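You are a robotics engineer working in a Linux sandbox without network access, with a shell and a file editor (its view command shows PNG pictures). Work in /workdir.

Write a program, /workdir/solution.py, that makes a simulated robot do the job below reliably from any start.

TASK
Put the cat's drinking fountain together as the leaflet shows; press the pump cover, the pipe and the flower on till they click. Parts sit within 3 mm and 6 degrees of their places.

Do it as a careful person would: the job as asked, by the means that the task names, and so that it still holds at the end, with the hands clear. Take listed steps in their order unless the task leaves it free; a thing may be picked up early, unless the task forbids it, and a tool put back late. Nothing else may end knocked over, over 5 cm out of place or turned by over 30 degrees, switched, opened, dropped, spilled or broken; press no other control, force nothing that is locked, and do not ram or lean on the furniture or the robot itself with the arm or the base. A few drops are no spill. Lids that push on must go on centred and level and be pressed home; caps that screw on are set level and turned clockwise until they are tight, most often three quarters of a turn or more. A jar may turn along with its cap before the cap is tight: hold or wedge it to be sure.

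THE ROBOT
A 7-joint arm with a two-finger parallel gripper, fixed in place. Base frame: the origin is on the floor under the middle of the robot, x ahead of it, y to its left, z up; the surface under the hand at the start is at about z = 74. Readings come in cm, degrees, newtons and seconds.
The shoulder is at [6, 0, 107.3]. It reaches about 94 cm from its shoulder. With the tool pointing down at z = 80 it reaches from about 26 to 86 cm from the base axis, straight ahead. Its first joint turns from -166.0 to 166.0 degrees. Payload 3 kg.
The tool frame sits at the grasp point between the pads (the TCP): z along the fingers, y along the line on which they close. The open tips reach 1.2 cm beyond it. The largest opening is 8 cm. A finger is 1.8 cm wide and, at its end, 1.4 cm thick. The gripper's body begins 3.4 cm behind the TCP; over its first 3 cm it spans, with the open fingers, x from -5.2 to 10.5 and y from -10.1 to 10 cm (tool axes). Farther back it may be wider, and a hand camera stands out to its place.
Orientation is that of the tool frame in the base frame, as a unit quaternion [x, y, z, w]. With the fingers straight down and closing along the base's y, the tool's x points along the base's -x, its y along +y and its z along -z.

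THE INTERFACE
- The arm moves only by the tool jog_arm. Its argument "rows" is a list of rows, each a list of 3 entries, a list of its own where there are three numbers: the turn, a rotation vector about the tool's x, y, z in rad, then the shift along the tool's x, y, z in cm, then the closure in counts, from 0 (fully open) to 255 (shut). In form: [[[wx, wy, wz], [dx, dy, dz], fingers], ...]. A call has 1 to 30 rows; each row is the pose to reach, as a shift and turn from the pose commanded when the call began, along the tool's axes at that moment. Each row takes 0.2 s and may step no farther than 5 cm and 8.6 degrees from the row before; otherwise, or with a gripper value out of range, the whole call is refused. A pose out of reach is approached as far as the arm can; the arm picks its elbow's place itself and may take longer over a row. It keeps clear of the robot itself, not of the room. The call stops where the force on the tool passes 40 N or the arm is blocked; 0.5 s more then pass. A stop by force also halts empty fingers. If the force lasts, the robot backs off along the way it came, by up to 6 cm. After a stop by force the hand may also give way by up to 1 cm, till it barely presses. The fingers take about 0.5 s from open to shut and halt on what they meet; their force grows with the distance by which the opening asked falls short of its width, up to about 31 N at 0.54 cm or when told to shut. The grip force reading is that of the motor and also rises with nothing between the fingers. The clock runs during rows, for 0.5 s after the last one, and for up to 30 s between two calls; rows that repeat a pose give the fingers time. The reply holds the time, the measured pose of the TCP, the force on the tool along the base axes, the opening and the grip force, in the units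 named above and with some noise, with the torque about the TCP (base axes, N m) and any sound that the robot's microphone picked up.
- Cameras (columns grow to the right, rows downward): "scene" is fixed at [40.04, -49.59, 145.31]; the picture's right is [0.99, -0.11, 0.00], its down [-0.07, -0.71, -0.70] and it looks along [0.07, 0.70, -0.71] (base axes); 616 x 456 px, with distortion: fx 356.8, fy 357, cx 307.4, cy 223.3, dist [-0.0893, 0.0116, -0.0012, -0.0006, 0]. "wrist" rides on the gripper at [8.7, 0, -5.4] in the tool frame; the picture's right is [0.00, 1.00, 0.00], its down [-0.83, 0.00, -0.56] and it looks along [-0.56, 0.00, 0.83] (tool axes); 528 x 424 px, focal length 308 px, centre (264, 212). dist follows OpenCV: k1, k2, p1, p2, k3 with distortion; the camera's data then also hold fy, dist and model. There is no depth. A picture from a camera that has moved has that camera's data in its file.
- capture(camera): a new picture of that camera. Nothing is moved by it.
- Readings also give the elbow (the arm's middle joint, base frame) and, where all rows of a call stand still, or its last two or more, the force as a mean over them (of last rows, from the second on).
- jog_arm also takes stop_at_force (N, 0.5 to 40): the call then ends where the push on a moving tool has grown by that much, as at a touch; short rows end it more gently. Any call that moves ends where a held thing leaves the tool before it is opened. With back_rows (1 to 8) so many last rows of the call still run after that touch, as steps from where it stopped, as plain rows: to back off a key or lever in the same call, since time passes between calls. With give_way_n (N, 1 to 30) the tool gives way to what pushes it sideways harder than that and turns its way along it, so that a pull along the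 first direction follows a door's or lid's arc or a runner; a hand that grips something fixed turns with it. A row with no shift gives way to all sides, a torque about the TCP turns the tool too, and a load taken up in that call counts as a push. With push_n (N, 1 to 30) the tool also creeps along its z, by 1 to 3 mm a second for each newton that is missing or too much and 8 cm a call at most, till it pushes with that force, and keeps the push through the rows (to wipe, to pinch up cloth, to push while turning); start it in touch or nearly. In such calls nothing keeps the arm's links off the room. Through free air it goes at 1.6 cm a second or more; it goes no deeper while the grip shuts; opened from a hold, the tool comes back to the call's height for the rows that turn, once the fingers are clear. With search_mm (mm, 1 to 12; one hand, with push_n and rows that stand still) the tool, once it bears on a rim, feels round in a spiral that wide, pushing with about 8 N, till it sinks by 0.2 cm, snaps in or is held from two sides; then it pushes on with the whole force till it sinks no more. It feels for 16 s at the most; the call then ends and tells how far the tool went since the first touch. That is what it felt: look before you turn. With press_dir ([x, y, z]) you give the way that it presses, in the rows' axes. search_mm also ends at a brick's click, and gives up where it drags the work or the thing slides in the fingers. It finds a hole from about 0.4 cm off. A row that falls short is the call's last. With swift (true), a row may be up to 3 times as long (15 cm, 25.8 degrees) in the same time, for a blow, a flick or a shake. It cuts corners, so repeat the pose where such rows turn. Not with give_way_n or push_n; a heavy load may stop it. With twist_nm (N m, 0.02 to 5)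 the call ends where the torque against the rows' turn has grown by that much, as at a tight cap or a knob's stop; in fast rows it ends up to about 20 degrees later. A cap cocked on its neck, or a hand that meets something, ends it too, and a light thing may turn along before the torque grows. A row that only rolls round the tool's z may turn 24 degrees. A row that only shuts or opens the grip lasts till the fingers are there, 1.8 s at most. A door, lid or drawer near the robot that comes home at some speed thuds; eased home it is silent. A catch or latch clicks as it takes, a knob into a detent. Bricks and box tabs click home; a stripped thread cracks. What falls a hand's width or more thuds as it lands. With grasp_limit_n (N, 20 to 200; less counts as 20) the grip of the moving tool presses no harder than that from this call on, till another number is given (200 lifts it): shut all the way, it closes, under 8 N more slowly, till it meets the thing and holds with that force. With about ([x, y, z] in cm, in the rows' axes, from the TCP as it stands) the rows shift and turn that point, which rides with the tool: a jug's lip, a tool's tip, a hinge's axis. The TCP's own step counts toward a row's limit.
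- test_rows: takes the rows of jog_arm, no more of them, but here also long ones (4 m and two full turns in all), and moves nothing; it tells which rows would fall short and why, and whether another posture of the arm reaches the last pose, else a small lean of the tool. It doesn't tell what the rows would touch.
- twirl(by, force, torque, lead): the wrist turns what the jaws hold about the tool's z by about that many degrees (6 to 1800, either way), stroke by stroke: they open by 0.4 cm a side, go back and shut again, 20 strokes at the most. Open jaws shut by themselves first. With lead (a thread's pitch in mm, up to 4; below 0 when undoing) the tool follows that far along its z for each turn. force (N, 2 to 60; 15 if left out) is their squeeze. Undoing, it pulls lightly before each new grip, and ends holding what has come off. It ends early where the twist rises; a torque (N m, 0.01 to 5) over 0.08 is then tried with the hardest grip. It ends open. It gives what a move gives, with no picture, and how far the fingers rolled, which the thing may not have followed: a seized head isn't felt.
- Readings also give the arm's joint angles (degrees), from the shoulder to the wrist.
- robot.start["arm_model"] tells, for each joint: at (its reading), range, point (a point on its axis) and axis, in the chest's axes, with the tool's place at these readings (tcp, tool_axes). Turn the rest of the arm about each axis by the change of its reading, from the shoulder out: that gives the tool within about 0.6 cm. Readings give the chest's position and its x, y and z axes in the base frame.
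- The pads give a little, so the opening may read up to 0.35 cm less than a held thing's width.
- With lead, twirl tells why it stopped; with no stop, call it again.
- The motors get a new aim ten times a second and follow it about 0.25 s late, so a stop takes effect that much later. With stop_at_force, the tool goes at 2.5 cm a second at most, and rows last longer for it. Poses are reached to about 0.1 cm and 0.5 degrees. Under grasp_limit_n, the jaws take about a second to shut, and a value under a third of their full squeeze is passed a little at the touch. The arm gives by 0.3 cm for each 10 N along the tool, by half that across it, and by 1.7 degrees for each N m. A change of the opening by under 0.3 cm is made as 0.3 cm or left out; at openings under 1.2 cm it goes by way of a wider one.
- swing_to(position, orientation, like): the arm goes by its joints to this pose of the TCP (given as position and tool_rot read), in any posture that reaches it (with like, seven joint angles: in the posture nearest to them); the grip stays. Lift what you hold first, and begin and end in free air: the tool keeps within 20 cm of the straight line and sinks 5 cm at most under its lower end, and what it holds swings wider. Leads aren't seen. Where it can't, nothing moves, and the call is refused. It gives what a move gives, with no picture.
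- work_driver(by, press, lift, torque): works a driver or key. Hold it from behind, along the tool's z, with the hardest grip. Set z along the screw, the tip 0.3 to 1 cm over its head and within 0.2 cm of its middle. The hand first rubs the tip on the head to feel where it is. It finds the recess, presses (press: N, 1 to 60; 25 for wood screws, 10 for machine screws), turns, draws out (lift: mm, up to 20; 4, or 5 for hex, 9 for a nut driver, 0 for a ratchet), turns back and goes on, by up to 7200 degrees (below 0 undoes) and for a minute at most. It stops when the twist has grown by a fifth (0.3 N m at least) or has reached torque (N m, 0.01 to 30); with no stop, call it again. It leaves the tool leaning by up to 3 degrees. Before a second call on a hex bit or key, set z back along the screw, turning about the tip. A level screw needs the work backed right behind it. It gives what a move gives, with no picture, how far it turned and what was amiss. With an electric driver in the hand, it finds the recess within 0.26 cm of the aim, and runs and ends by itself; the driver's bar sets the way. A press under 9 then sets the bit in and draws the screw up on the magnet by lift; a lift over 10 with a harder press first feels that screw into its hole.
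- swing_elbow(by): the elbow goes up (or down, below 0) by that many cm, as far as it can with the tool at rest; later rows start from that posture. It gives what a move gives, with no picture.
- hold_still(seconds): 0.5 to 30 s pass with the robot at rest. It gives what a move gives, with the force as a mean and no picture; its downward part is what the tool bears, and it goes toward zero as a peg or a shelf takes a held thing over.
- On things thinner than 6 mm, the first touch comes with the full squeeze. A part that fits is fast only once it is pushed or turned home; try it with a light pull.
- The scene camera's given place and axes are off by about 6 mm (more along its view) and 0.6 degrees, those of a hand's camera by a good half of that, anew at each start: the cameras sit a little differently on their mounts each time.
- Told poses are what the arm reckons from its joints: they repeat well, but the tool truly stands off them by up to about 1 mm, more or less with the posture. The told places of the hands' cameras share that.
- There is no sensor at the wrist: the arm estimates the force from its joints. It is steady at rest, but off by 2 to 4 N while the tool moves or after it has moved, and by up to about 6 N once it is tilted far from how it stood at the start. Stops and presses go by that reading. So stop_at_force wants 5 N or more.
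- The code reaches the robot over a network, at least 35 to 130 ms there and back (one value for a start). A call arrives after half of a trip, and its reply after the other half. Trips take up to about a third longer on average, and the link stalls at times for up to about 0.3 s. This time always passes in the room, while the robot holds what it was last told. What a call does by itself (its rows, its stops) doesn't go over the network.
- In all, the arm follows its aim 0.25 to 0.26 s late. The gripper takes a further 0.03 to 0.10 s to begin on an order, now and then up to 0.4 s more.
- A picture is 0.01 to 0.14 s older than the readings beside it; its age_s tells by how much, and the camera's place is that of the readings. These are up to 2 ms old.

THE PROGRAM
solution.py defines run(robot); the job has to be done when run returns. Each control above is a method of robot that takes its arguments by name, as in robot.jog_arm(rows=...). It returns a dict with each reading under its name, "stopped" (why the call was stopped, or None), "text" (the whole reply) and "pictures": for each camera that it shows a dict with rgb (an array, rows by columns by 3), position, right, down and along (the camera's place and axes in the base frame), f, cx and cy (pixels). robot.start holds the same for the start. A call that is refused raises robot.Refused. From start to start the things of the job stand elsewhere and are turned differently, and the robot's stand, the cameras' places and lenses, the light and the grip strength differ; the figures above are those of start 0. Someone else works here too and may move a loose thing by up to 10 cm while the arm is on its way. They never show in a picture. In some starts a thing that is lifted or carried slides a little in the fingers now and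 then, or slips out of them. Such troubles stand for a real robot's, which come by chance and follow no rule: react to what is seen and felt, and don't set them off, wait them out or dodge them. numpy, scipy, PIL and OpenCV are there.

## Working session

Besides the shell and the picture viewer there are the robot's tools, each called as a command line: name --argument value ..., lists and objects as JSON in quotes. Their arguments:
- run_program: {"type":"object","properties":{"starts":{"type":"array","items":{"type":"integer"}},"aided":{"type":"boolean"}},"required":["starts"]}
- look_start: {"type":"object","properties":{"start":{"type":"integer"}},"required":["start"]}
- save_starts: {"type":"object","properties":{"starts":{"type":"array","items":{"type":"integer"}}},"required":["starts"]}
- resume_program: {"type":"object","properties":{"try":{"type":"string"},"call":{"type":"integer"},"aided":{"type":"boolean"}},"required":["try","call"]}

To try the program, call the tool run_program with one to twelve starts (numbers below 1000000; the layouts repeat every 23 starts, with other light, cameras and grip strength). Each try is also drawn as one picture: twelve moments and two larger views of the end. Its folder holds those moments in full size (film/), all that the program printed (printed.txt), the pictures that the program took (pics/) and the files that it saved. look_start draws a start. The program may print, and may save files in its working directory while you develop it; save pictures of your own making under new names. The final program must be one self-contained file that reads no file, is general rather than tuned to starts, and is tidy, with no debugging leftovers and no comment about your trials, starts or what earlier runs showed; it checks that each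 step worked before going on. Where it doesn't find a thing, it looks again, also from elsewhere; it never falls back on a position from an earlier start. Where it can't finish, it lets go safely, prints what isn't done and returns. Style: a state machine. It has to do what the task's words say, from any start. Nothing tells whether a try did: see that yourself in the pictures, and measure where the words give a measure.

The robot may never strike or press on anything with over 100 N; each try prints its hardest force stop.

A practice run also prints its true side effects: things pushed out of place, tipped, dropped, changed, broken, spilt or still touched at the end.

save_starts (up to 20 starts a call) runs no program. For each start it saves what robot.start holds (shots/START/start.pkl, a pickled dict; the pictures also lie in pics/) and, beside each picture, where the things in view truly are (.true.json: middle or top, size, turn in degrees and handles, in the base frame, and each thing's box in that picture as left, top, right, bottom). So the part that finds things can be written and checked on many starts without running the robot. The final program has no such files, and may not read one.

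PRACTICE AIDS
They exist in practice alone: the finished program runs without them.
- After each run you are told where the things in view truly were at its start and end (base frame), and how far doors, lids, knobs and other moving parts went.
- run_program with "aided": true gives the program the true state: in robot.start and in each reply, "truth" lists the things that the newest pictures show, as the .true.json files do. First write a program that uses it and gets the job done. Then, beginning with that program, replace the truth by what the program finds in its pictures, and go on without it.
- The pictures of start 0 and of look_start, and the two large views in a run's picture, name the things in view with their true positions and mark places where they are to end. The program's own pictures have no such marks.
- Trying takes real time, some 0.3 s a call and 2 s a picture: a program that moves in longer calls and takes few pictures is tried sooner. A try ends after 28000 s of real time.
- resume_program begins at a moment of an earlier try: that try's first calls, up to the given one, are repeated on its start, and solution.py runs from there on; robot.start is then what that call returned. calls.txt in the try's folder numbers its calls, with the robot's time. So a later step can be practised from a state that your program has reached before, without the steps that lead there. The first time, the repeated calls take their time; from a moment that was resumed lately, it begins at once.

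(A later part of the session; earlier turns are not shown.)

```bash
cd /workdir; cat src/c_arm.py; cat src/d_plan.py
```

```text
# ---------------------------------------------------------------- the arm and its camera

POINTING_DOWN = Rot.from_quat([0, 1, 0, 0])
TIP = 1.2            # how far the finger tips reach beyond the TCP
OPEN = 8.0
PAD_GIVE = 0.15
UPPER_ARM, FOREARM, FOREARM_KINK = 32.66, 39.28, 12.1
FLANGE, WRIST_OFFSET = 20.7, 8.8   # from the TCP back and then across to the middle of the wrist
WRIST_REACH = 71.4
TURN_RANGE = (-100.0, 190.0)   # of the hand's yaw against the arm's azimuth


class Trouble(Exception):
    """Something did not go as planned; the job looks again and retries."""


class Slipped(Trouble):
    """The held part has left the fingers."""


@dataclass(frozen=True)
class Stance:
    """A pose of the hand: the TCP, the heading away from the camera's side, the tips' lean that way and to its left."""
    p: np.ndarray
    yaw: float
    lean: float = 0.0
    roll: float = 0.0

    @cached_property
    def pose(self):
        return Pose(self.p, Rot.from_euler('ZXY', [self.yaw, self.roll, -self.lean], degrees=True) * POINTING_DOWN)

    @property
    def polar(self):
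        return np.array([radius(self.p), azimuth(self.p), self.p[2], self.yaw - azimuth(self.p), self.lean, self.roll])

    @staticmethod
    def from_polar(r, angle, z, twist=0.0, lean=0.0, roll=0.0):
        return Stance(at_height(SHOULDER + r * heading(angle), z), angle + twist, lean, roll)

    @staticmethod
    def of(pose):
        yaw, roll, back = (pose.rot * POINTING_DOWN.inv()).as_euler('ZXY', degrees=True)
        middle = azimuth(pose.p) + np.mean(TURN_RANGE)
        return Stance(pose.p, middle + wrap(yaw - middle), -back, roll)

    def shifted(self, shift):
        return replace(self, p=self.p + shift)

    def at_height(self, z):
        return replace(self, p=at_height(self.p, z))

    @cached_property
    def posture(self):
        """With the elbow up: the elbow, the middle of the wrist, the wrist's bend, and the hand's turn on it."""
        axis = self.pose.axis
        flange = self.p - FLANGE * axis
        across = unit(np.cross(axis, heading(azimuth(flange) + 90)))
        for _ in range(3):
            wrist = flange - WRIST_OFFSET * across
            out, length = heading(azimuth(wrist)), np.linalg.norm(wrist - SHOULDER)
            slope = np.arctan2(radius(wrist), SHOULDER[2] - wrist[2]) - np.arccos(
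                np.clip((FOREARM ** 2 + length ** 2 - UPPER_ARM ** 2) / (2 * FOREARM * length), -1, 1))
            elbow = wrist - FOREARM * (np.sin(slope) * out - np.cos(slope) * UP)
            slope -= np.radians(FOREARM_KINK)
            bend = np.degrees(slope - np.arctan2(axis @ out, -axis[2]))
            if bend > 6:
                forearm = np.sin(slope) * out - np.cos(slope) * UP
                across = unit(forearm - (forearm @ axis) * axis)
        local = self.pose.rot.inv().apply(across)
        return elbow, wrist, bend, bearing([-local[0], -local[1]])

    @cached_property
    def reachable(self):
        """Whether the arm gets there without stretching out, or bending or turning its wrist too far."""
        _, wrist, bend, twist = self.posture
        sideways = abs(np.degrees(np.arcsin(self.pose.axis @ heading(azimuth(wrist) + 90))))
        return (22 < np.linalg.norm(wrist - SHOULDER) <= WRIST_REACH
                and TURN_RANGE[0] <= self.polar[3] <= TURN_RANGE[1]
                and TURN_RANGE[0] <= self.polar[3] + wrap(twist - self.polar[3]) <= TURN_RANGE[1]
                and (bend > 6 or (bend > -22 and sideways < 5) or (bend > -8 and sideways > 25)))


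def between(a, b, shares):
    return [Stance.from_polar(*(a.polar + s * (b.polar - a.polar))) for s in shares]


def span(a, b):
    """The length of the way between two stances, and how far the hand turns on it."""
    way = np.array([s.p for s in between(a, b, np.linspace(0, 1, 5))])
    angle = np.hypot(abs(b.yaw - a.yaw) + abs(b.roll - a.roll), b.lean - a.lean)
    return np.linalg.norm(np.diff(way, axis=0), axis=1).sum(), angle


def along(route):
    """Closely spaced stances on a route, without its start."""
    return [s for a, b in zip(route, route[1:])
            for s in between(a, b, np.linspace(0, 1, 2 + int(np.dot(span(a, b), [0.6, 0.12])))[1:])]


def highest(stance, z):
    """The stance raised towards a height as far as the arm reaches."""
    return next((s for s in map(stance.at_height, np.arange(z, stance.p[2], -1.5)) if s.reachable), stance)


class Arm:
    def __init__(self, robot):
        self.robot = robot
        self.reading = robot.start
        self.counts = self.counts_for(self.gap) if robot.start['finger_force'] < 5 else 255
        self.clicks = 0

    @staticmethod
    def counts_for(gap):
        return int(np.clip(round(255 * (1 - gap / OPEN)), 0, 255))

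    @property
    def pose(self):
        return Pose(np.array(self.reading['position'], float), Rot.from_quat(self.reading['tool_rot']))

    @property
    def stance(self):
        return Stance.of(self.pose)

    @property
    def gap(self):
        return self.reading['finger_gap']

    def call(self, control, **arguments):
        try:
            self.reading = {**self.reading, **getattr(self.robot, control)(**arguments)}
        except self.robot.Refused as refusal:
            raise Trouble(f'the arm refused a move: {refusal}') from refusal
        self.clicks += any('snap' in line or 'click' in line
                           for line in self.reading['text'].splitlines() if line.startswith('heard'))
        return self.reading

    def jog(self, poses, **options):
        """Runs through poses; returns why it stopped early, or None."""
        alarms = 0
        while poses:
            base = self.pose.inv()
            steps = [base * pose for pose in poses[:30]]
            rows = [[s.rot.as_rotvec().tolist(), s.p.tolist(), self.counts] for s in steps]
            stopped = self.call('jog_arm', rows=rows, **options)['stopped']
            if not stopped:
                poses = poses[30:]
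            elif 'left the tool' not in stopped:
                return stopped
            elif self.counts == 255 or alarms > 12:
                raise Slipped('the part left the fingers')
            else:   # a light grip on foam is barely felt; the pictures tell whether it still holds
                alarms += 1
                misses = [np.linalg.norm(p.p - self.pose.p) + 30 * (p.rot.inv() * self.pose.rot).magnitude()
                          for p in poses]
                poses = poses[int(np.argmin(misses)):]
        return None

    def move(self, goal, pace=4.4, **options):
        """Goes to a stance through free air, starting and ending gently."""
        for _ in range(2):
            start = self.stance
            length, angle = span(start, goal)
            count = int(np.ceil(1.5 * max(length / pace, angle / 7.8, 0.5)))
            s = np.arange(1, count + 1) / count
            way = between(start, goal, s * s * (3 - 2 * s)) + [goal] * 2
            stopped = self.jog([stance.pose for stance in way], **options)
            if stopped:
                raise Trouble(f'the hand did not get through: {stopped}')
            if np.linalg.norm(self.pose.p - goal.p) < 0.5:
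                return
        raise Trouble('the place is out of reach')

    def settle(self, goal):
        """Takes out what is left of the way to a stance."""
        for _ in range(3):
            if apart(self.pose.p, goal.p) > 0.025 or abs(self.pose.p[2] - goal.p[2]) > 0.06:
                self.move(goal)

    def lower(self, goal, pace=0.2, force=6.0):
        """Goes slowly to a stance and stops at a touch; returns whether it touched."""
        start = self.stance
        count = int(np.ceil(np.linalg.norm(goal.p - start.p) / pace)) + 1
        way = between(start, goal, np.arange(1, count + 1) / count) + [goal] * 2
        return self.jog([stance.pose for stance in way], stop_at_force=force) is not None

    def rise(self, height, pace=3.0):
        self.move(highest(self.stance, self.pose.p[2] + height), pace)

    def ease_off(self):
        """Takes back what the arm has given under a push, so that it does not lurch when the fingers open."""
        for _ in range(3):
            push = self.reading['ft_force'][2]
            if push > 6:
                self.jog([self.pose.shifted(0.028 * (push - 2) * UP)] * 2)

    def hold(self, rows, **options):
        return self.call('jog_arm', rows=[[[0, 0, 0], [0, 0, 0], self.counts]] * rows, **options)

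    def spread(self, gap):
        """Sets the opening that the fingers take during the next move."""
        self.counts = self.counts_for(gap)

    def grip(self, gap):
        self.spread(gap)
        if self.hold(3)['stopped']:
            self.hold(3)

    def keep_elbow_up(self):
        elbow = np.array(self.reading['elbow']) - SHOULDER
        if abs(elbow @ heading(azimuth(self.pose.p) + 90)) > 5:
            try:
                self.call('swing_elbow', by=30)
            except Trouble:
                pass


class Eye:
    """The wrist camera: takes views and knows how the camera really sits on the hand."""

    def __init__(self, arm):
        self.arm = arm
        self.told_mounts = []
        self.mount = None
        self.correction = Pose(np.zeros(3))
        self.white = self.table_hue = None
        self.memory = []   # views with which later ones from the same place are compared

    def look(self):
        picture = self.arm.call('capture', camera='wrist')['pictures']['wrist']
        axes = np.array([picture['right'], picture['down'], picture['along']]).T
        told = Pose(np.array(picture['position'], float), Rot.from_matrix(axes))
        if len(self.told_mounts) < 10:
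            self.told_mounts.append(self.arm.pose.inv() * told)
            self.mount = Pose(np.mean([m.p for m in self.told_mounts], 0),
                              Rot.concatenate([m.rot for m in self.told_mounts]).mean())
        tool = told * self.mount.inv()
        alike = [view for view in self.memory if np.linalg.norm(view.tool.p - tool.p) < 0.6
                 and (view.tool.rot.inv() * tool.rot).magnitude() < 0.03]
        return View(np.asarray(picture['rgb']), told * self.correction, picture['f'],
                    np.array([picture['cx'], picture['cy']]) - 0.5, tool, self.arm.gap,
                    self.white, self.table_hue, alike[-1] if alike else None)

    def learn_colours(self, views):
        """The fingers are white, and most of what the survey shows is table."""
        colours = [log_colour(v.rgb) for v in views]
        fingers = np.vstack([c[v.fingers] for c, v in zip(colours, views)])
        self.white = np.median(fingers[fingers[:, 0] > np.percentile(fingers[:, 0], 60), 1:], 0)
        hues = np.vstack([c[::4, ::4, 1:].reshape(-1, 2) for c in colours]) - self.white
        self.table_hue = np.median(hues[np.linalg.norm(hues, axis=1) > 0.2], 0)
        for view in views:
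            view.white, view.table_hue = self.white, self.table_hue

    def calibrate(self, views, guess):
        """Fits the camera's seat to the dish's ring of dots, seen from several sides. Returns the dish's pose."""
        shape = SHAPES['dish']
        fits = [measure([v], shape, guess, FREE, spread=2.0) for v in views]
        if min(f.support for f in fits) < 0.4:
            raise Trouble("the dish's dots are not clear")
        dish = Pose(at_height(fits[0].pose.p, guess.p[2]), turn('z', fits[0].pose.yaw))
        sightings = []
        for view, fit in zip(views, fits):
            points, found, _ = dot_pairs(view, shape, fit.pose, (), 0.08)
            notches = round((fit.pose.yaw - dish.yaw) / shape.period)
            sightings.append((view, turn('z', notches * shape.period).apply(points), found))

        def unpack(x):
            return Pose(x[:3], Rot.from_rotvec(x[3:6])), Pose(dish.p + [x[6], x[7], 0], dish.rot * turn('z', x[8]))

        def errors(x):
            change, pose = unpack(x)
            return np.concatenate([(replace(v, camera=v.camera * change).project(pose.apply(points)) - found).ravel()
                                   for v, points, found in sightings])

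        result = least_squares(errors, np.zeros(9), loss='soft_l1', f_scale=0.3, x_scale='jac')
        if np.percentile(np.abs(result.fun), 85) > 1.0:
            raise Trouble('the views of the dish do not agree')
        change, dish = unpack(result.x)
        self.correction = self.correction * change
        return change, dish


# ---------------------------------------------------------------- keeping clear of things

HAND = (Box((-2.3, -10.2, -7.0), (2.3, 10.2, -3.4)), Box((-3.0, -10.2, -10.5), (3.0, 10.2, -7.0)),
        Box((7.0, -1.8, -8.6), (11.0, 1.8, -4.8)), Box((3.0, -0.7, -9.5), (7.0, 0.7, -6.8)),
        Box((-5.3, -2.5, -8.3), (-3.0, 2.5, -4.4)), Box((-6.5, -7.5, -16.0), (6.5, 7.5, -11.0)),
        Box((-5.5, -5.5, -30.0), (5.5, 5.5, -16.0)))
ARM_RADIUS = 6.8


@lru_cache(maxsize=None)
def hand_points(gap):
    """Points on the hand in the tool frame, and how near the table each may come."""
    sole = np.stack(np.meshgrid([-0.8, 0.8], np.arange(-9.5, 10), [-3.4]), -1).reshape(-1, 3)
    body = np.vstack([skin(HAND), sole])
    fingers = skin([Box(*np.sort([[-0.9, side * gap / 2, top], [0.9, side * (gap / 2 + thick), tip]], 0))
                    for side in (-1, 1) for thick, top, tip in ((1.4, -1.0, TIP), (2.6, -3.4, -1.6))])
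    return np.vstack([body, fingers]), np.r_[np.full(len(body), 0.6), np.full(len(fingers), 0.2)]


@lru_cache(maxsize=None)
def lowest_tcp(lean, roll=0.0, gap=OPEN):
    """How near the table the TCP can come at a lean and a roll."""
    points, floor = hand_points(gap)
    return TABLE + 0.01 + float(np.max(floor - Stance(np.zeros(3), 0.0, lean, roll).pose.apply(points)[:, 2]))


def kind_of(name):
    return name.split()[0]


class World:
    """Where the things are believed to be."""

    def __init__(self, poses=()):
        self.poses = dict(poses)

    def without(self, *names):
        return World((name, pose) for name, pose in self.poses.items() if name not in names)

    @property
    def blockers(self):
        return [(SHAPES[kind_of(name)].solids, pose) for name, pose in self.poses.items()]

    def distances(self, points, limit=5.0):
        """From each point to the nearest thing, counted up to a limit."""
        nearest = np.full(len(points), limit)
        for name, pose in self.poses.items():
            shape = SHAPES[kind_of(name)]
            local = pose.local(points)
            near = np.linalg.norm(local - shape.middle, axis=1) < shape.size + limit
            if near.any():
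                nearest[near] = np.min([nearest[near], *(solid.distance(local[near]) for solid in shape.solids)], 0)
        return nearest

    def floor(self, place):
        """The point of the table, or of a flat thing on it, that lies under a place."""
        levels = [TABLE]
        for name, pose in self.poses.items():
            shape = SHAPES[kind_of(name)]
            probe = at_height(pose.local(place), shape.deck - 0.05)
            if shape.deck and min(solid.distance(probe) for solid in shape.solids) < 0:
                levels.append(pose.p[2] + shape.deck)
        return at_height(place, max(levels))

    def clearance(self, stances, gap, load=None):
        """How near the hand, the arm and what they carry come to any thing; negative if a stance is impossible."""
        if not all(s.reachable for s in stances):
            return -1.0
        points, floor = hand_points(round(gap, 1))
        hand = np.array([s.pose.apply(points) for s in stances])
        forearm = np.vstack([np.linspace(*s.posture[:2], 6)[2:] for s in stances])
        if np.any(hand[..., 2] < TABLE + floor) or forearm[:, 2].min() < TABLE + ARM_RADIUS + 0.5:
            return -1.0
        carried = [s.pose.apply(load) for s in stances] if load is not None else []
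        return float(min(self.distances(np.vstack([*hand, *carried])).min(),
                         self.distances(forearm, ARM_RADIUS + 5).min() - ARM_RADIUS))


# ---------------------------------------------------------------- the parts, and how to take and put down each

@dataclass(frozen=True)
class Part:
    name: str
    onto: str       # the thing on which it is centred
    seat: float     # the height of its foot over the table when it is home
    entry: float    # the height of its foot when it can first meet something
    tips: float     # how far over its foot the tips of an upright hand take it
    width: float    # between the fingers there
    hold: float     # how far over its foot a leaning hand takes it
    clicks: bool = False
    soft: bool = False
    reversible: bool = False   # both its ends are alike

    @property
    def kind(self):
        return kind_of(self.name)

    @property
    def shape(self):
        return SHAPES[self.kind]

    @property
    def wide(self):
        return self.shape.size > OPEN / 2


PARTS = (
    Part('pump', 'basin', 0.6, 1.4, 2.3, 3.55, 2.2),
    Part('impeller', 'pump', 1.6, 3.8, 2.3, 2.05, 2.7),
    Part('cover', 'pump', 3.4, 4.8, 0.7, 3.6, 1.4, clicks=True),
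    Part('ring', 'cover', 1.4, 6.5, 0.55, 5.6, 1.3, soft=True, reversible=True),
    Part('pipe', 'cover', 5.3, 6.5, 4.2, 1.6, 5.2, clicks=True, reversible=True),
    Part('tray', 'pipe', 5.6, 11.5, 1.3, 2.75, 1.7),
    Part('filter 1', 'tray', 6.0, 7.8, 0.85, 4.35, 1.1),
    Part('filter 2', 'tray', 6.0, 7.8, 0.85, 4.35, 1.1),
    Part('dish', 'pipe', 7.2, 11.5, 1.7, 3.0, 2.4),
    Part('flower', 'pipe', 10.3, 11.5, 0.85, 4.75, 1.6, clicks=True),
)
LOOK_HEIGHT = 10.0
LOWEST_IN_BASIN = 78.55   # lower, the hand would rest on the rim
TWISTS = np.arange(TURN_RANGE[0] + 5, TURN_RANGE[1], 5.0)
GRASP_LEANS = (0, 8, 14, 20, 25, 28, -8, -14, -20, -26, -32, -38, -43, -47, -50)
ROLLS = (0, -6, 6, -12, 12, -19, 19, -25, 25)
LANDING_LEANS = np.arange(-76.0, 50.0)


@dataclass(frozen=True)
class Grasp:
    stance: Stance
    pose: Pose          # of the part
    width: float
    opening: float
    regrasps: int = 0   # how often the part has to be put down and taken again before it can be fitted
    strain: float = 0.0
    drag: np.ndarray = None   # where the shut fingers only press on its top: how far they pull it


@dataclass(frozen=True)
class Landing:
    rest: int       # which of the shape's rests the part falls into
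    lean: float
    tcp_height: float
    strain: float   # grows as the part stands less true and the hand leans more


def squared(held, shape):
    """A part's pose in the tool frame once the fingers have closed on it and turned it flat against them."""
    axis = held.axis
    flat = unit(axis * ([1, 0, 1] if abs(axis[1]) < 0.71 else [0, 1, 0]))
    rot = Rot.from_rotvec(unit(np.cross(axis, flat)) * np.arccos(np.clip(axis @ flat, -1, 1))) * held.rot
    return Pose(held.apply(shape.middle) * [1, 0, 1] - rot.apply(shape.middle), rot)


def plan_landing(shape, held):
    """The lean that puts a held part down in the best rest that the table leaves the hand room for, or None."""
    downs = heading(LANDING_LEANS)[:, [1, 2, 0]]
    tilts = np.degrees(np.arccos(np.clip(-downs @ held.axis, -1, 1)))
    touching = TABLE + shape.foot_height(tilts) + downs @ held.p
    heights = np.maximum(touching, [lowest_tcp(lean) for lean in LANDING_LEANS])
    for i, rest in enumerate(shape.rests):
        leeway = shape.steady if i == 0 else 22.0
        misfit = np.maximum(abs(tilts - rest) / leeway, (heights - touching) / (leeway / 30))
        if misfit.min() <= 1:
            strains = np.where(misfit <= 1, 0.5 * misfit + abs(LANDING_LEANS) / 200, np.inf)
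            best = strains.argmin()
            return Landing(i, LANDING_LEANS[best], heights[best], strains[best])
    return None


def hand_turns(pose, thorough):
    """Orientations in which to try the hand on a part, as (cost, twist, lean, roll), plainest first."""
    if pose.tilt < 15 or pose.tilt > 165:
        twists = [(0.0, twist) for twist in TWISTS[::1 if thorough else 6]]
    else:
        middle = np.mean(TURN_RANGE)
        twists = [(abs(skew) / 40, middle + wrap(bearing(pose.axis) + side + skew - azimuth(pose.p) - middle))
                  for side in (0, 90, 180, 270) for skew in ((0, -12, 12, -24, 24, -36, 36) if thorough else (0,))]
    return sorted((cost + abs(twist) / 400 + abs(lean) / 90 + abs(roll) / 8, twist, lean, roll)
                  for cost, twist in twists for lean in GRASP_LEANS
                  for roll in (ROLLS if thorough else (0,)))


def grasps(part, pose, twist, lean, roll):
    """The ways of taking a part with the hand so turned."""
    shape, yaw = part.shape, azimuth(pose.p) + twist
    if pose.tilt < 15 and not lean and not roll:
        stance = Stance(pose.apply(part.tips * UP) + TIP * UP, yaw)
        grasp = Grasp(stance, pose, part.width, min(OPEN, part.width + 1.6))
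        yield grasp
        if 0 < LOWEST_IN_BASIN - stance.p[2] < 0.55:
            yield replace(grasp, stance=stance.at_height(LOWEST_IN_BASIN), strain=3.0)
        return
    closing = heading(yaw + 90)
    skew = np.degrees(np.arcsin(min(1.0, abs(pose.axis @ closing))))
    if pose.tilt > 15 and 0 < skew - shape.diagonal / 2 < 45:
        return   # taken by its corners, the part could turn either way
    ends = [pose] + [pose * Pose(2 * shape.middle, turn('x', 180))] * (part.reversible and pose.tilt > 15)
    for pose in ends:
        pad = pose.apply(shape.middle if skew > 45 else (part.hold if pose.tilt < 110 else 0.8) * UP)
        offsets = pose.apply(shape.points) - pad
        width = part.width if part.wide else 2 * abs(offsets[abs(offsets @ heading(yaw)) < 2.0] @ closing).max()
        opening = round(min(OPEN, width + 1.2), 1)
        stance = Stance(pad, yaw, lean, roll)
        stance = stance.shifted(-0.4 * stance.pose.axis)
        stance = stance.at_height(max(stance.p[2], lowest_tcp(lean, roll, opening) + 0.8 * part.wide))
        touches = stance.pose.local([pad - width / 2 * closing, pad + width / 2 * closing])
        landing = plan_landing(shape, squared(stance.pose.inv() * pose, shape))
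        if landing is not None and abs(touches[:, 0]).max() < 0.8 and touches[:, 2].max() < 1.0:
            yield Grasp(stance, pose, width, opening, 1 + landing.rest, landing.strain)


def plan_grasp(others, part, pose, thorough=True):
    """The grasp that gets a part fitted soonest and has room to spare among the other things, or None."""
    best = (np.inf, None)
    for plain, *turns in hand_turns(pose, thorough):
        if plain >= best[0] - (pose.tilt > 15) * 1.2:
            break
        for grasp in grasps(part, pose, *turns):
            cost = plain + 1.2 * grasp.regrasps + grasp.strain
            if cost < best[0] and grasp.stance.reachable:
                way = [grasp.stance.shifted(h * UP) for h in (0, 2, 5, LOOK_HEIGHT)]
                room = others.clearance(way, grasp.opening)
                cost += 1.5 * max(0.0, 1.3 - room) ** 2 + 0.1 * max(0.0, 2.5 - room)
                if room > 0.1 and cost < best[0]:
                    best = (cost, grasp)
    return best[1]


def plan_drag(others, part, pose):
    """How to pull a part, which the hand cannot get round, with the finger tips to where it can; or None."""
    points = pose.apply(part.shape.points)
    top = at_height(pose.apply(part.shape.middle), points[:, 2].max())
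    drags = [length * heading(azimuth(top) + 180 + angle)
             for angle in (0, -25, 25, -50, 50, -75, 75, -100, 100) for length in (6.0, 9.0)]
    drags = [drag for drag in drags
             if others.distances(np.vstack([points + s * drag for s in np.linspace(0.25, 1, 6)])).min() > 0.3
             and plan_grasp(others, part, pose.shifted(0.8 * drag), thorough=False)]
    best = (0.2, None)
    for _, twist, lean, roll in hand_turns(Pose(top), True) if drags else ():
        stance = Stance(top, azimuth(top) + twist, lean, roll)
        tips = stance.pose.apply([[x, y, TIP] for x in (-0.9, 0.9) for y in (-1.4, 1.4)])
        stance = stance.shifted(top - tips[tips[:, 2] < tips[:, 2].min() + 0.1].mean(0))
        room = others.clearance([stance.shifted(h * UP) for h in (0, 3, 6, LOOK_HEIGHT)], 0.0)
        for drag in drags if room > best[0] else ():
            least = min(room, others.clearance([stance.shifted(s * drag) for s in (0.3, 0.6, 1.0)], 0.0))
            if least > best[0]:
                best = (least, Grasp(stance, pose, 0.0, 0.0, drag=drag))
        if best[0] > 1.3:
            break
    return best[1]
```

```bash
cd /workdir; sed -n 1,380p src/e_job.py
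```

```text
# ---------------------------------------------------------------- the job

SWEEPS = ((52, -20, 0), (58, -12, 12), (40, -25, -12))   # radius, lean and offset of the looks over the table
SWEEP_ANGLES = np.array([-50, -25, 0, 25, 50, 72])
SURVEY_HEIGHT = 106.0
CRUISE = 92.0        # the TCP's height on the way
CARRY_PACE = 2.6     # cm per row
COVER_SHOULDER = 5.3   # from this height down the foam ring has to be round
SETBACKS = 8         # allowed for one part
APPROACHES = 16      # likewise


class State(Enum):
    SURVEY = auto()
    CALIBRATE = auto()
    NEXT = auto()
    SEARCH = auto()
    APPROACH = auto()
    DRAG = auto()
    GRASP = auto()
    SET_DOWN = auto()
    CARRY = auto()
    INSERT = auto()
    CHECK = auto()
    RECOVER = auto()
    FINISH = auto()


class Job:
    def __init__(self, robot):
        self.arm = Arm(robot)
        self.eye = Eye(self.arm)
        self.world = World()
        self.survey_views = []
        self.spots = None        # points of the table top among the things
        self.placed = []         # names of the parts that are home
        self.part = PARTS[0]     # the one that is due, or one that is in its way
        self.last_place = None   # where it was last known to be
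        self.setbacks = self.approaches = 0
        self.grasp = None
        self.held = None         # its pose in the tool frame
        self.depth_error = None  # how far off along its line of sight the camera sees it there
        self.seat_yaw = None     # the hand's yaw for fitting it

    @property
    def due(self):
        return PARTS[min(len(self.placed), len(PARTS) - 1)]

    @property
    def load(self):
        return None if self.held is None else self.held.apply(self.part.shape.points)

    def run(self):
        state = State.SURVEY
        while state is not None:
            try:
                state = getattr(self, 'on_' + state.name.lower())()
            except Trouble as trouble:
                print(f'{self.part.name}: {trouble}')
                self.setbacks += 1
                if state is State.FINISH:
                    break
                state = State.RECOVER if self.setbacks <= SETBACKS else State.FINISH
        missing = [part.name for part in PARTS if part.name not in self.placed]
        print('Not done: ' + ', '.join(missing) if missing else 'The fountain is assembled.')

    # ------------------------------------------------------------ getting about

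    def room(self, stances):
        return self.world.clearance(stances, self.arm.gap if self.held else OPEN, self.load)

    def travel(self, goal):
        """Goes to a stance over and around the things on the table."""
        start = self.arm.stance

        def routes():
            if span(start, goal)[0] < 20:
                yield [start, goal]
            for z in (goal.p[2], CRUISE, CRUISE + 6):
                ends = [highest(s, z) for s in (start, goal)]
                yield [start, *ends, goal]
                for r in (72, 64, 54) if z >= CRUISE else ():
                    inner = [Stance.from_polar(min(r, e.polar[0]), e.polar[1], max(z, e.p[2]), *e.polar[3:])
                             for e in ends]
                    yield [start, ends[0], *inner, ends[1], goal]
                    upright = [Stance.from_polar(*s.polar[:4]) for s in inner]
                    yield [start, ends[0], inner[0], *upright, inner[1], ends[1], goal]

        wanted = max(0.05, min(2.3, self.room([start]), self.room([goal])) - 0.3)
        best = (-np.inf, None)
        for route in routes():
            best = max(best, (self.room(along(route)), route), key=lambda option: option[0])
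            if best[0] >= wanted:
                break
        if best[0] < min(wanted, 0.3):
            raise Trouble('there is no clear way')
        self.follow(best[1][1:])
        self.arm.keep_elbow_up()

    def follow(self, stances):
        for stance in stances:
            if np.dot(span(self.arm.stance, stance), [1, 0.2]) > 0.3:
                self.arm.move(stance, *[CARRY_PACE] * (self.held is not None))

    def carry_low(self, end):
        """Takes the held part towards a point, low and over bare table, where a fall does no harm."""
        start, size = self.arm.stance, self.part.shape.size
        first, vias, last = (np.array([[radius(p), azimuth(p)] for p in points])
                             for points in ([start.p], self.spots, [end]))
        shares = np.linspace(0, 1, 14)[:, None, None]
        ways = np.concatenate([first + shares * (vias - first), vias + shares * (last - vias)])
        ways = ways[..., :1] * heading(ways[..., 1]) + at_height(SHOULDER, TABLE + 0.6)
        gaps = self.world.distances(ways.reshape(-1, 3), size + 4).reshape(ways.shape[:2]) - size
        risks = 1 + 6 * np.clip(1 - gaps[1:] / 4, 0, 1)
        via = vias[(np.linalg.norm(np.diff(ways, axis=0), axis=2) * risks).sum(0).argmin()]

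        def clear_stretch(lift):
            z = start.p[2] - start.pose.apply(self.load)[:, 2].min() + TABLE + lift
            route = [start]
            for r, angle in (first[0], via, last[0]):
                leg = along([route[-1], Stance.from_polar(r, angle, z, *start.polar[3:])])
                clear = list(takewhile(lambda s: self.room([s]) > wanted, leg))
                route += clear[-1:]
                if len(clear) < len(leg):
                    break
            return route

        wanted = min(1.5, self.room([start]) - 0.2)
        low, high = clear_stretch(2.2), clear_stretch(4.7)
        if wanted > 0:
            self.follow((high if apart(high[-1].p, end) < apart(low[-1].p, end) - 6 else low)[1:])

    def roomiest(self, stances):
        """Of stances in order of preference, the first with ample room, else the one with the most."""
        rooms = [min(1.5, self.room([s, s.shifted(3 * UP)])) for s in stances]
        if max(rooms) < 0.1:
            raise Trouble('there is no room for the hand')
        return stances[int(np.argmax(rooms))]

    # ------------------------------------------------------------ looking

    def blockers(self, view, *but):
        held = [] if self.held is None else [(self.part.shape.solids, view.tool * self.held)]
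        return self.world.without('stand', *but).blockers + held

    def sweep(self, r, lean, offset):
        """Views of the whole table."""
        angles = SWEEP_ANGLES + offset
        for angle in angles if azimuth(self.arm.pose.p) < angles.mean() else angles[::-1]:
            self.travel(Stance.from_polar(r, angle, SURVEY_HEIGHT, lean=lean))
            yield self.eye.look()

    def views_of(self, place, distance, count):
        """Views of a place from several sides."""
        point = place + 1.2 * UP
        for twist in (0, 90, -90, 45, -45, 135, 180):
            for lean in (-10, 0, 12, 24, -30):
                stance = Stance(point, azimuth(point) + twist, lean)
                stance = stance.shifted(point - (stance.pose * self.eye.mount).apply(distance * UP))
                eye = stance.pose.apply(self.eye.mount.p)
                if count and self.room([stance]) > 1.5 and not hidden(point[None] + UP, eye, self.world.blockers)[0]:
                    self.travel(stance)
                    count -= 1
                    yield self.eye.look()
                    break

    def take_stock(self, views, names):
        """Assigns the named upright things to what the pictures show; returns those that were not found."""
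        places, scores = [], {}
        for kind in {kind_of(name) for name in names}:
            for score, pose in sightings(views, kind, TABLE + STAND_TOP * (kind == 'pipe')):
                if score > 0.15:
                    place = next((i for i, p in enumerate(places) if apart(p, pose.p) < 3.0), len(places))
                    places += [pose.p] * (place == len(places))
                    scores.setdefault((kind, place), (score, pose))
        table = np.array([[scores.get((kind_of(name), i), (0.0,))[0] for i in range(len(places))] for name in names])
        missing = list(names)
        for row, place in zip(*linear_sum_assignment(table.reshape(len(names), -1), maximize=True)):
            if table[row, place] > 0:
                self.world.poses[names[row]] = scores[kind_of(names[row]), place][1]
                missing.remove(names[row])
        return missing

    def locate(self, view, pose):
        """Measures the part at or near a pose; returns its pose or None."""
        shape, blockers = self.part.shape, self.blockers(view, self.part.name)
        fit = confirm(view, shape, pose, 1.2, blockers)
        if fit.support < 0.6:
            other = recognise(view, shape, self.world.without(self.part.name).floor(pose.apply(shape.middle)), blockers)
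            fit = other if other.support > fit.support + 0.08 else fit
        return fit.pose if fit.support > 0.4 else None

    def inspect(self, pose):
        """Looks from close by at what seemed to be the part; returns its pose or None."""
        place = self.world.floor(pose.apply(self.part.shape.middle))
        for view in self.views_of(place, 19.0, 2):
            if self.part.kind == 'pipe':
                self.find_stand([view], place)
            found = self.locate(view, pose.shifted(self.world.floor(place) - place))
            if found is not None:
                return found
        return None

    def follow_up(self, view, level, tried):
        """Inspects whatever in a view looks like the part and has not been tried; returns its pose or None."""
        shape, blockers = from_afar(self.part.kind), self.blockers(view)
        fits = [recognise(view, shape, self.world.floor(place), blockers)
                for place in strays(view, shape, blockers, level)]
        for fit in sorted(fits, reverse=True):
            place = fit.pose.apply(shape.middle)
            if fit.support > 0.25 and all(apart(place, other) > 2.0 for other in tried):
                tried.append(place)
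                pose = self.inspect(fit.pose)
                if pose is not None:
                    return pose
        return None

    def find_stand(self, views, near):
        stand = find_stand(views, near)
        if stand is not None:
            self.world.poses['stand'] = stand

    def in_basin(self):
        basin = self.world.poses['basin']
        return [name for name, pose in self.world.poses.items() if name != 'basin' and apart(pose.p, basin.p) < 8]

    def move_basin(self, shift):
        for name in [*self.in_basin(), 'basin']:
            self.world.poses[name] = self.world.poses[name].shifted(shift * [1, 1, 0])

    def basin_shift(self, view):
        """How far the basin stands from where it was, or None; once the dish hides its rim, the dish tells."""
        name = 'dish' if 'dish' in self.in_basin() else 'basin'
        known = self.world.poses[name]
        fit = measure([view], SHAPES[name], known, FREE if name == 'dish' else FLAT, 1.0, self.blockers(view, name))
        return fit.pose.p - known.p if fit.support > 0.45 else None

    def look_at_basin(self, side=0.0):
        """Measures the basin from above, finding it anew if it is gone; what is in it moves with it."""
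        for sweep in (*SWEEPS, None):
            basin, twist = self.world.poses['basin'], side
            if self.due.kind == 'filter':
                twist = wrap(self.world.poses['tray'].yaw + 90 + side - azimuth(basin.p), 180)
            over = Stance(at_height(basin.p, TABLE + (16.5 if 'pipe' in self.in_basin() else 14.0)),
                          azimuth(basin.p) + twist)
            self.travel(self.roomiest([over.shifted(d * heading(over.yaw)) for d in (3.5, 2, 0, -2)]))
            view = self.eye.look()
            shift = self.basin_shift(view)
            if shift is not None:
                self.move_basin(shift)
                return view
            if sweep is not None:
                views = list(self.sweep(*sweep))
                found = sightings(views, 'dish', TABLE + 7.2) if 'dish' in self.in_basin() else sightings(views, 'basin')
                if found and found[0][0] > 0.15:
                    self.move_basin(found[0][1].p - basin.p)
        raise Trouble('the basin is not to be seen')

    def at_home(self, view, home, support):
        """The pose of the due part if a view of the basin shows it in its place, else None."""
        part = self.due
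        freedom = FREE if part.wide else (1.0, 0.3, 0.001) if part.soft else FLAT
        fit = measure([view], part.shape, home, freedom, 0.4, self.blockers(view, part.name))
        there = fit.support > support and np.linalg.norm(fit.pose.p - home.p) < 0.36 and fit.pose.tilt < 4
        return fit.pose if there else None

    def perched(self, view):
        """The pose of the due part if a view of the basin shows it caught above its place, else None."""
        part, shape = self.due, from_afar(self.due.kind)
        blockers, tilts = self.blockers(view), (8,) if part.wide else (22, 45)
        rots = Rot.from_euler('ZY', [(0, 0), *product(range(0, 360, 45), tilts)], degrees=True)
        middles = [at_height(self.home(), TABLE + z) + shape.middle for z in np.arange(part.entry, part.seat, -1.0)]
        fits = [measure([view], shape, Pose(middle - rot.apply(shape.middle), rot), FREE, 1.8, blockers)
                for middle, rot in product(middles, rots)]
        fit = max(measure([view], shape, fit.pose, FREE, 0.0, blockers) for fit in sorted(fits)[-4:])
        return fit.pose if fit.support > 0.58 and stands_out(view, shape, fit.pose, blockers) > 0.4 else None

    def in_sight(self, view, pose):
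        blockers = self.world.without('stand').blockers
        return hidden(pose.apply(self.part.shape.points), view.camera.p, blockers).mean() < 0.4

    def unsquashed(self, view):
        """The view in a space that is stretched so far that the soft part in the fingers has its own shape."""
        return replace(view, gap=self.grasp.width, squash=(view.gap + PAD_GIVE) / self.grasp.width)

    def check_hold(self, view):
        """Sees whether the part has slid in the fingers, and if so, how it sits now."""
        shape, blockers = self.part.shape, self.world.without('stand').blockers
        expected = self.held.shifted(self.depth_error)
        if self.part.soft:
            view = self.unsquashed(view)
        if not self.in_sight(view, view.tool * expected):
            return

        def fit_from(lean, freedom, spread):
            guess = view.tool * Pose(np.zeros(3), turn('y', lean)) * expected
            return measure([view], shape, guess, freedom, spread, blockers, view.tool.rot.as_matrix().T[[0, 2]])

        fit = fit_from(0, (0.1, 0.1, 3.0), 0.25)
        if fit.support < 0.55:
            other = max(fit_from(lean, (0.5, 0.5, 8.0), 1.2) for lean in (0, -8, 8, -18, 18))
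            fit = other if other.support > fit.support + 0.08 else fit
        if fit.support < 0.35:
            self.arm.grip(0.0)
            raise Trouble('the part is not to be seen in the fingers')
        seen = squared(view.tool.inv() * fit.pose, shape)
        shift = seen.apply(shape.middle) - expected.apply(shape.middle)
        ray = unit(expected.apply(shape.middle) - self.eye.mount.p)
        deeper, across = shift @ ray, np.linalg.norm(np.cross(shift, ray))
        if across > 0.07 or abs(deeper) > 0.9 or seen.turned_from(self.held) > (1.0 if self.part.wide else 3.5):
            self.held = seen.shifted(-self.depth_error)
        else:
            self.depth_error = self.depth_error + deeper * ray

    # ------------------------------------------------------------ handling

    def stance_for(self, foot, yaw, lean):
        """The stance that puts the held part's foot at a point."""
        return Stance(foot - Stance(foot, yaw, lean).pose.rot.apply(self.held.p), yaw, lean)

    def let_go(self, gap):
        self.arm.ease_off()
        self.world.poses[self.part.name] = self.arm.pose * self.held
        self.held = None
        self.arm.grip(gap)

    def in_the_way(self):
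        """A loose part without which the hand could get at the one that is due, or None."""
        pose = self.world.poses[self.due.name]
        for other in PARTS[len(self.placed) + 1:]:
            if other.name in self.world.poses and apart(self.world.poses[other.name].p, pose.p) < other.shape.size + 12:
                if plan_grasp(self.world.without(self.due.name, other.name), self.due, pose):
                    return other
        return None

    def free_spot(self, landing):
        """Where to put the held part down so that the next grasp is a better one: the stance and the part's pose."""
        part, now = self.part, self.arm.stance
        due = self.world.poses.get(self.due.name)
        rim = circle(part.shape.size, 0.6, 16)
        for spot in sorted(self.spots, key=lambda s: apart(s, self.last_place)):
            gap = self.world.distances(np.vstack([rim, 0.5 * rim]) + spot).min()
            if gap < (1.5 if part.wide else 4.0) or (due is not None and apart(spot, due.p) < part.shape.size + 14):
                continue
            for twist in sorted((now.polar[3], -90, -60, 0, 60, 90, 120, 180), key=lambda t: abs(t - now.polar[3])):
                stance = Stance(at_height(spot, landing.tcp_height), azimuth(spot) + twist, landing.lean)
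                if self.world.clearance([stance.shifted(h * UP) for h in (0.05, 3, 6)], OPEN) < 1.5:
                    continue
                pose = stance.pose * self.held
                pose = part.shape.resting(at_height(pose.apply(part.shape.middle), TABLE),
                                          part.shape.rests[landing.rest], bearing(pose.axis) if landing.rest else pose.yaw)
                grasp = plan_grasp(self.world, part, pose, thorough=False)
                if grasp is not None and grasp.regrasps <= landing.rest:
                    return stance, pose
                if not landing.rest:
                    break
        raise Trouble('there is no free place on the table')

    def put_down(self):
        part, arm = self.part, self.arm
        landing = plan_landing(part.shape, self.held)
        if landing is None:
            raise Trouble('the part cannot be put down as it is held')
        stance, pose = self.free_spot(landing)
        self.carry_low(stance.p)
        self.travel(stance.shifted(3.0 * UP))
        with suppress(Trouble):
            self.check_hold(self.eye.look())
        update = plan_landing(part.shape, self.held)
        if update is not None and update.rest == landing.rest and abs(update.lean - landing.lean) < 15:
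            stance = replace(stance, lean=update.lean).at_height(update.tcp_height)
        arm.move(stance.shifted(2.0 * UP))
        if arm.lower(stance.shifted(-0.08 * UP), pace=0.15) and arm.pose.p[2] > stance.p[2] + 1.2:
            self.spots = [spot for spot in self.spots if apart(spot, stance.p) > part.shape.size + 5]
            raise Trouble('the place is not free')
        self.let_go(self.grasp.opening)
        self.world.poses[part.name] = pose
        arm.rise(6.0, pace=2.0)
```

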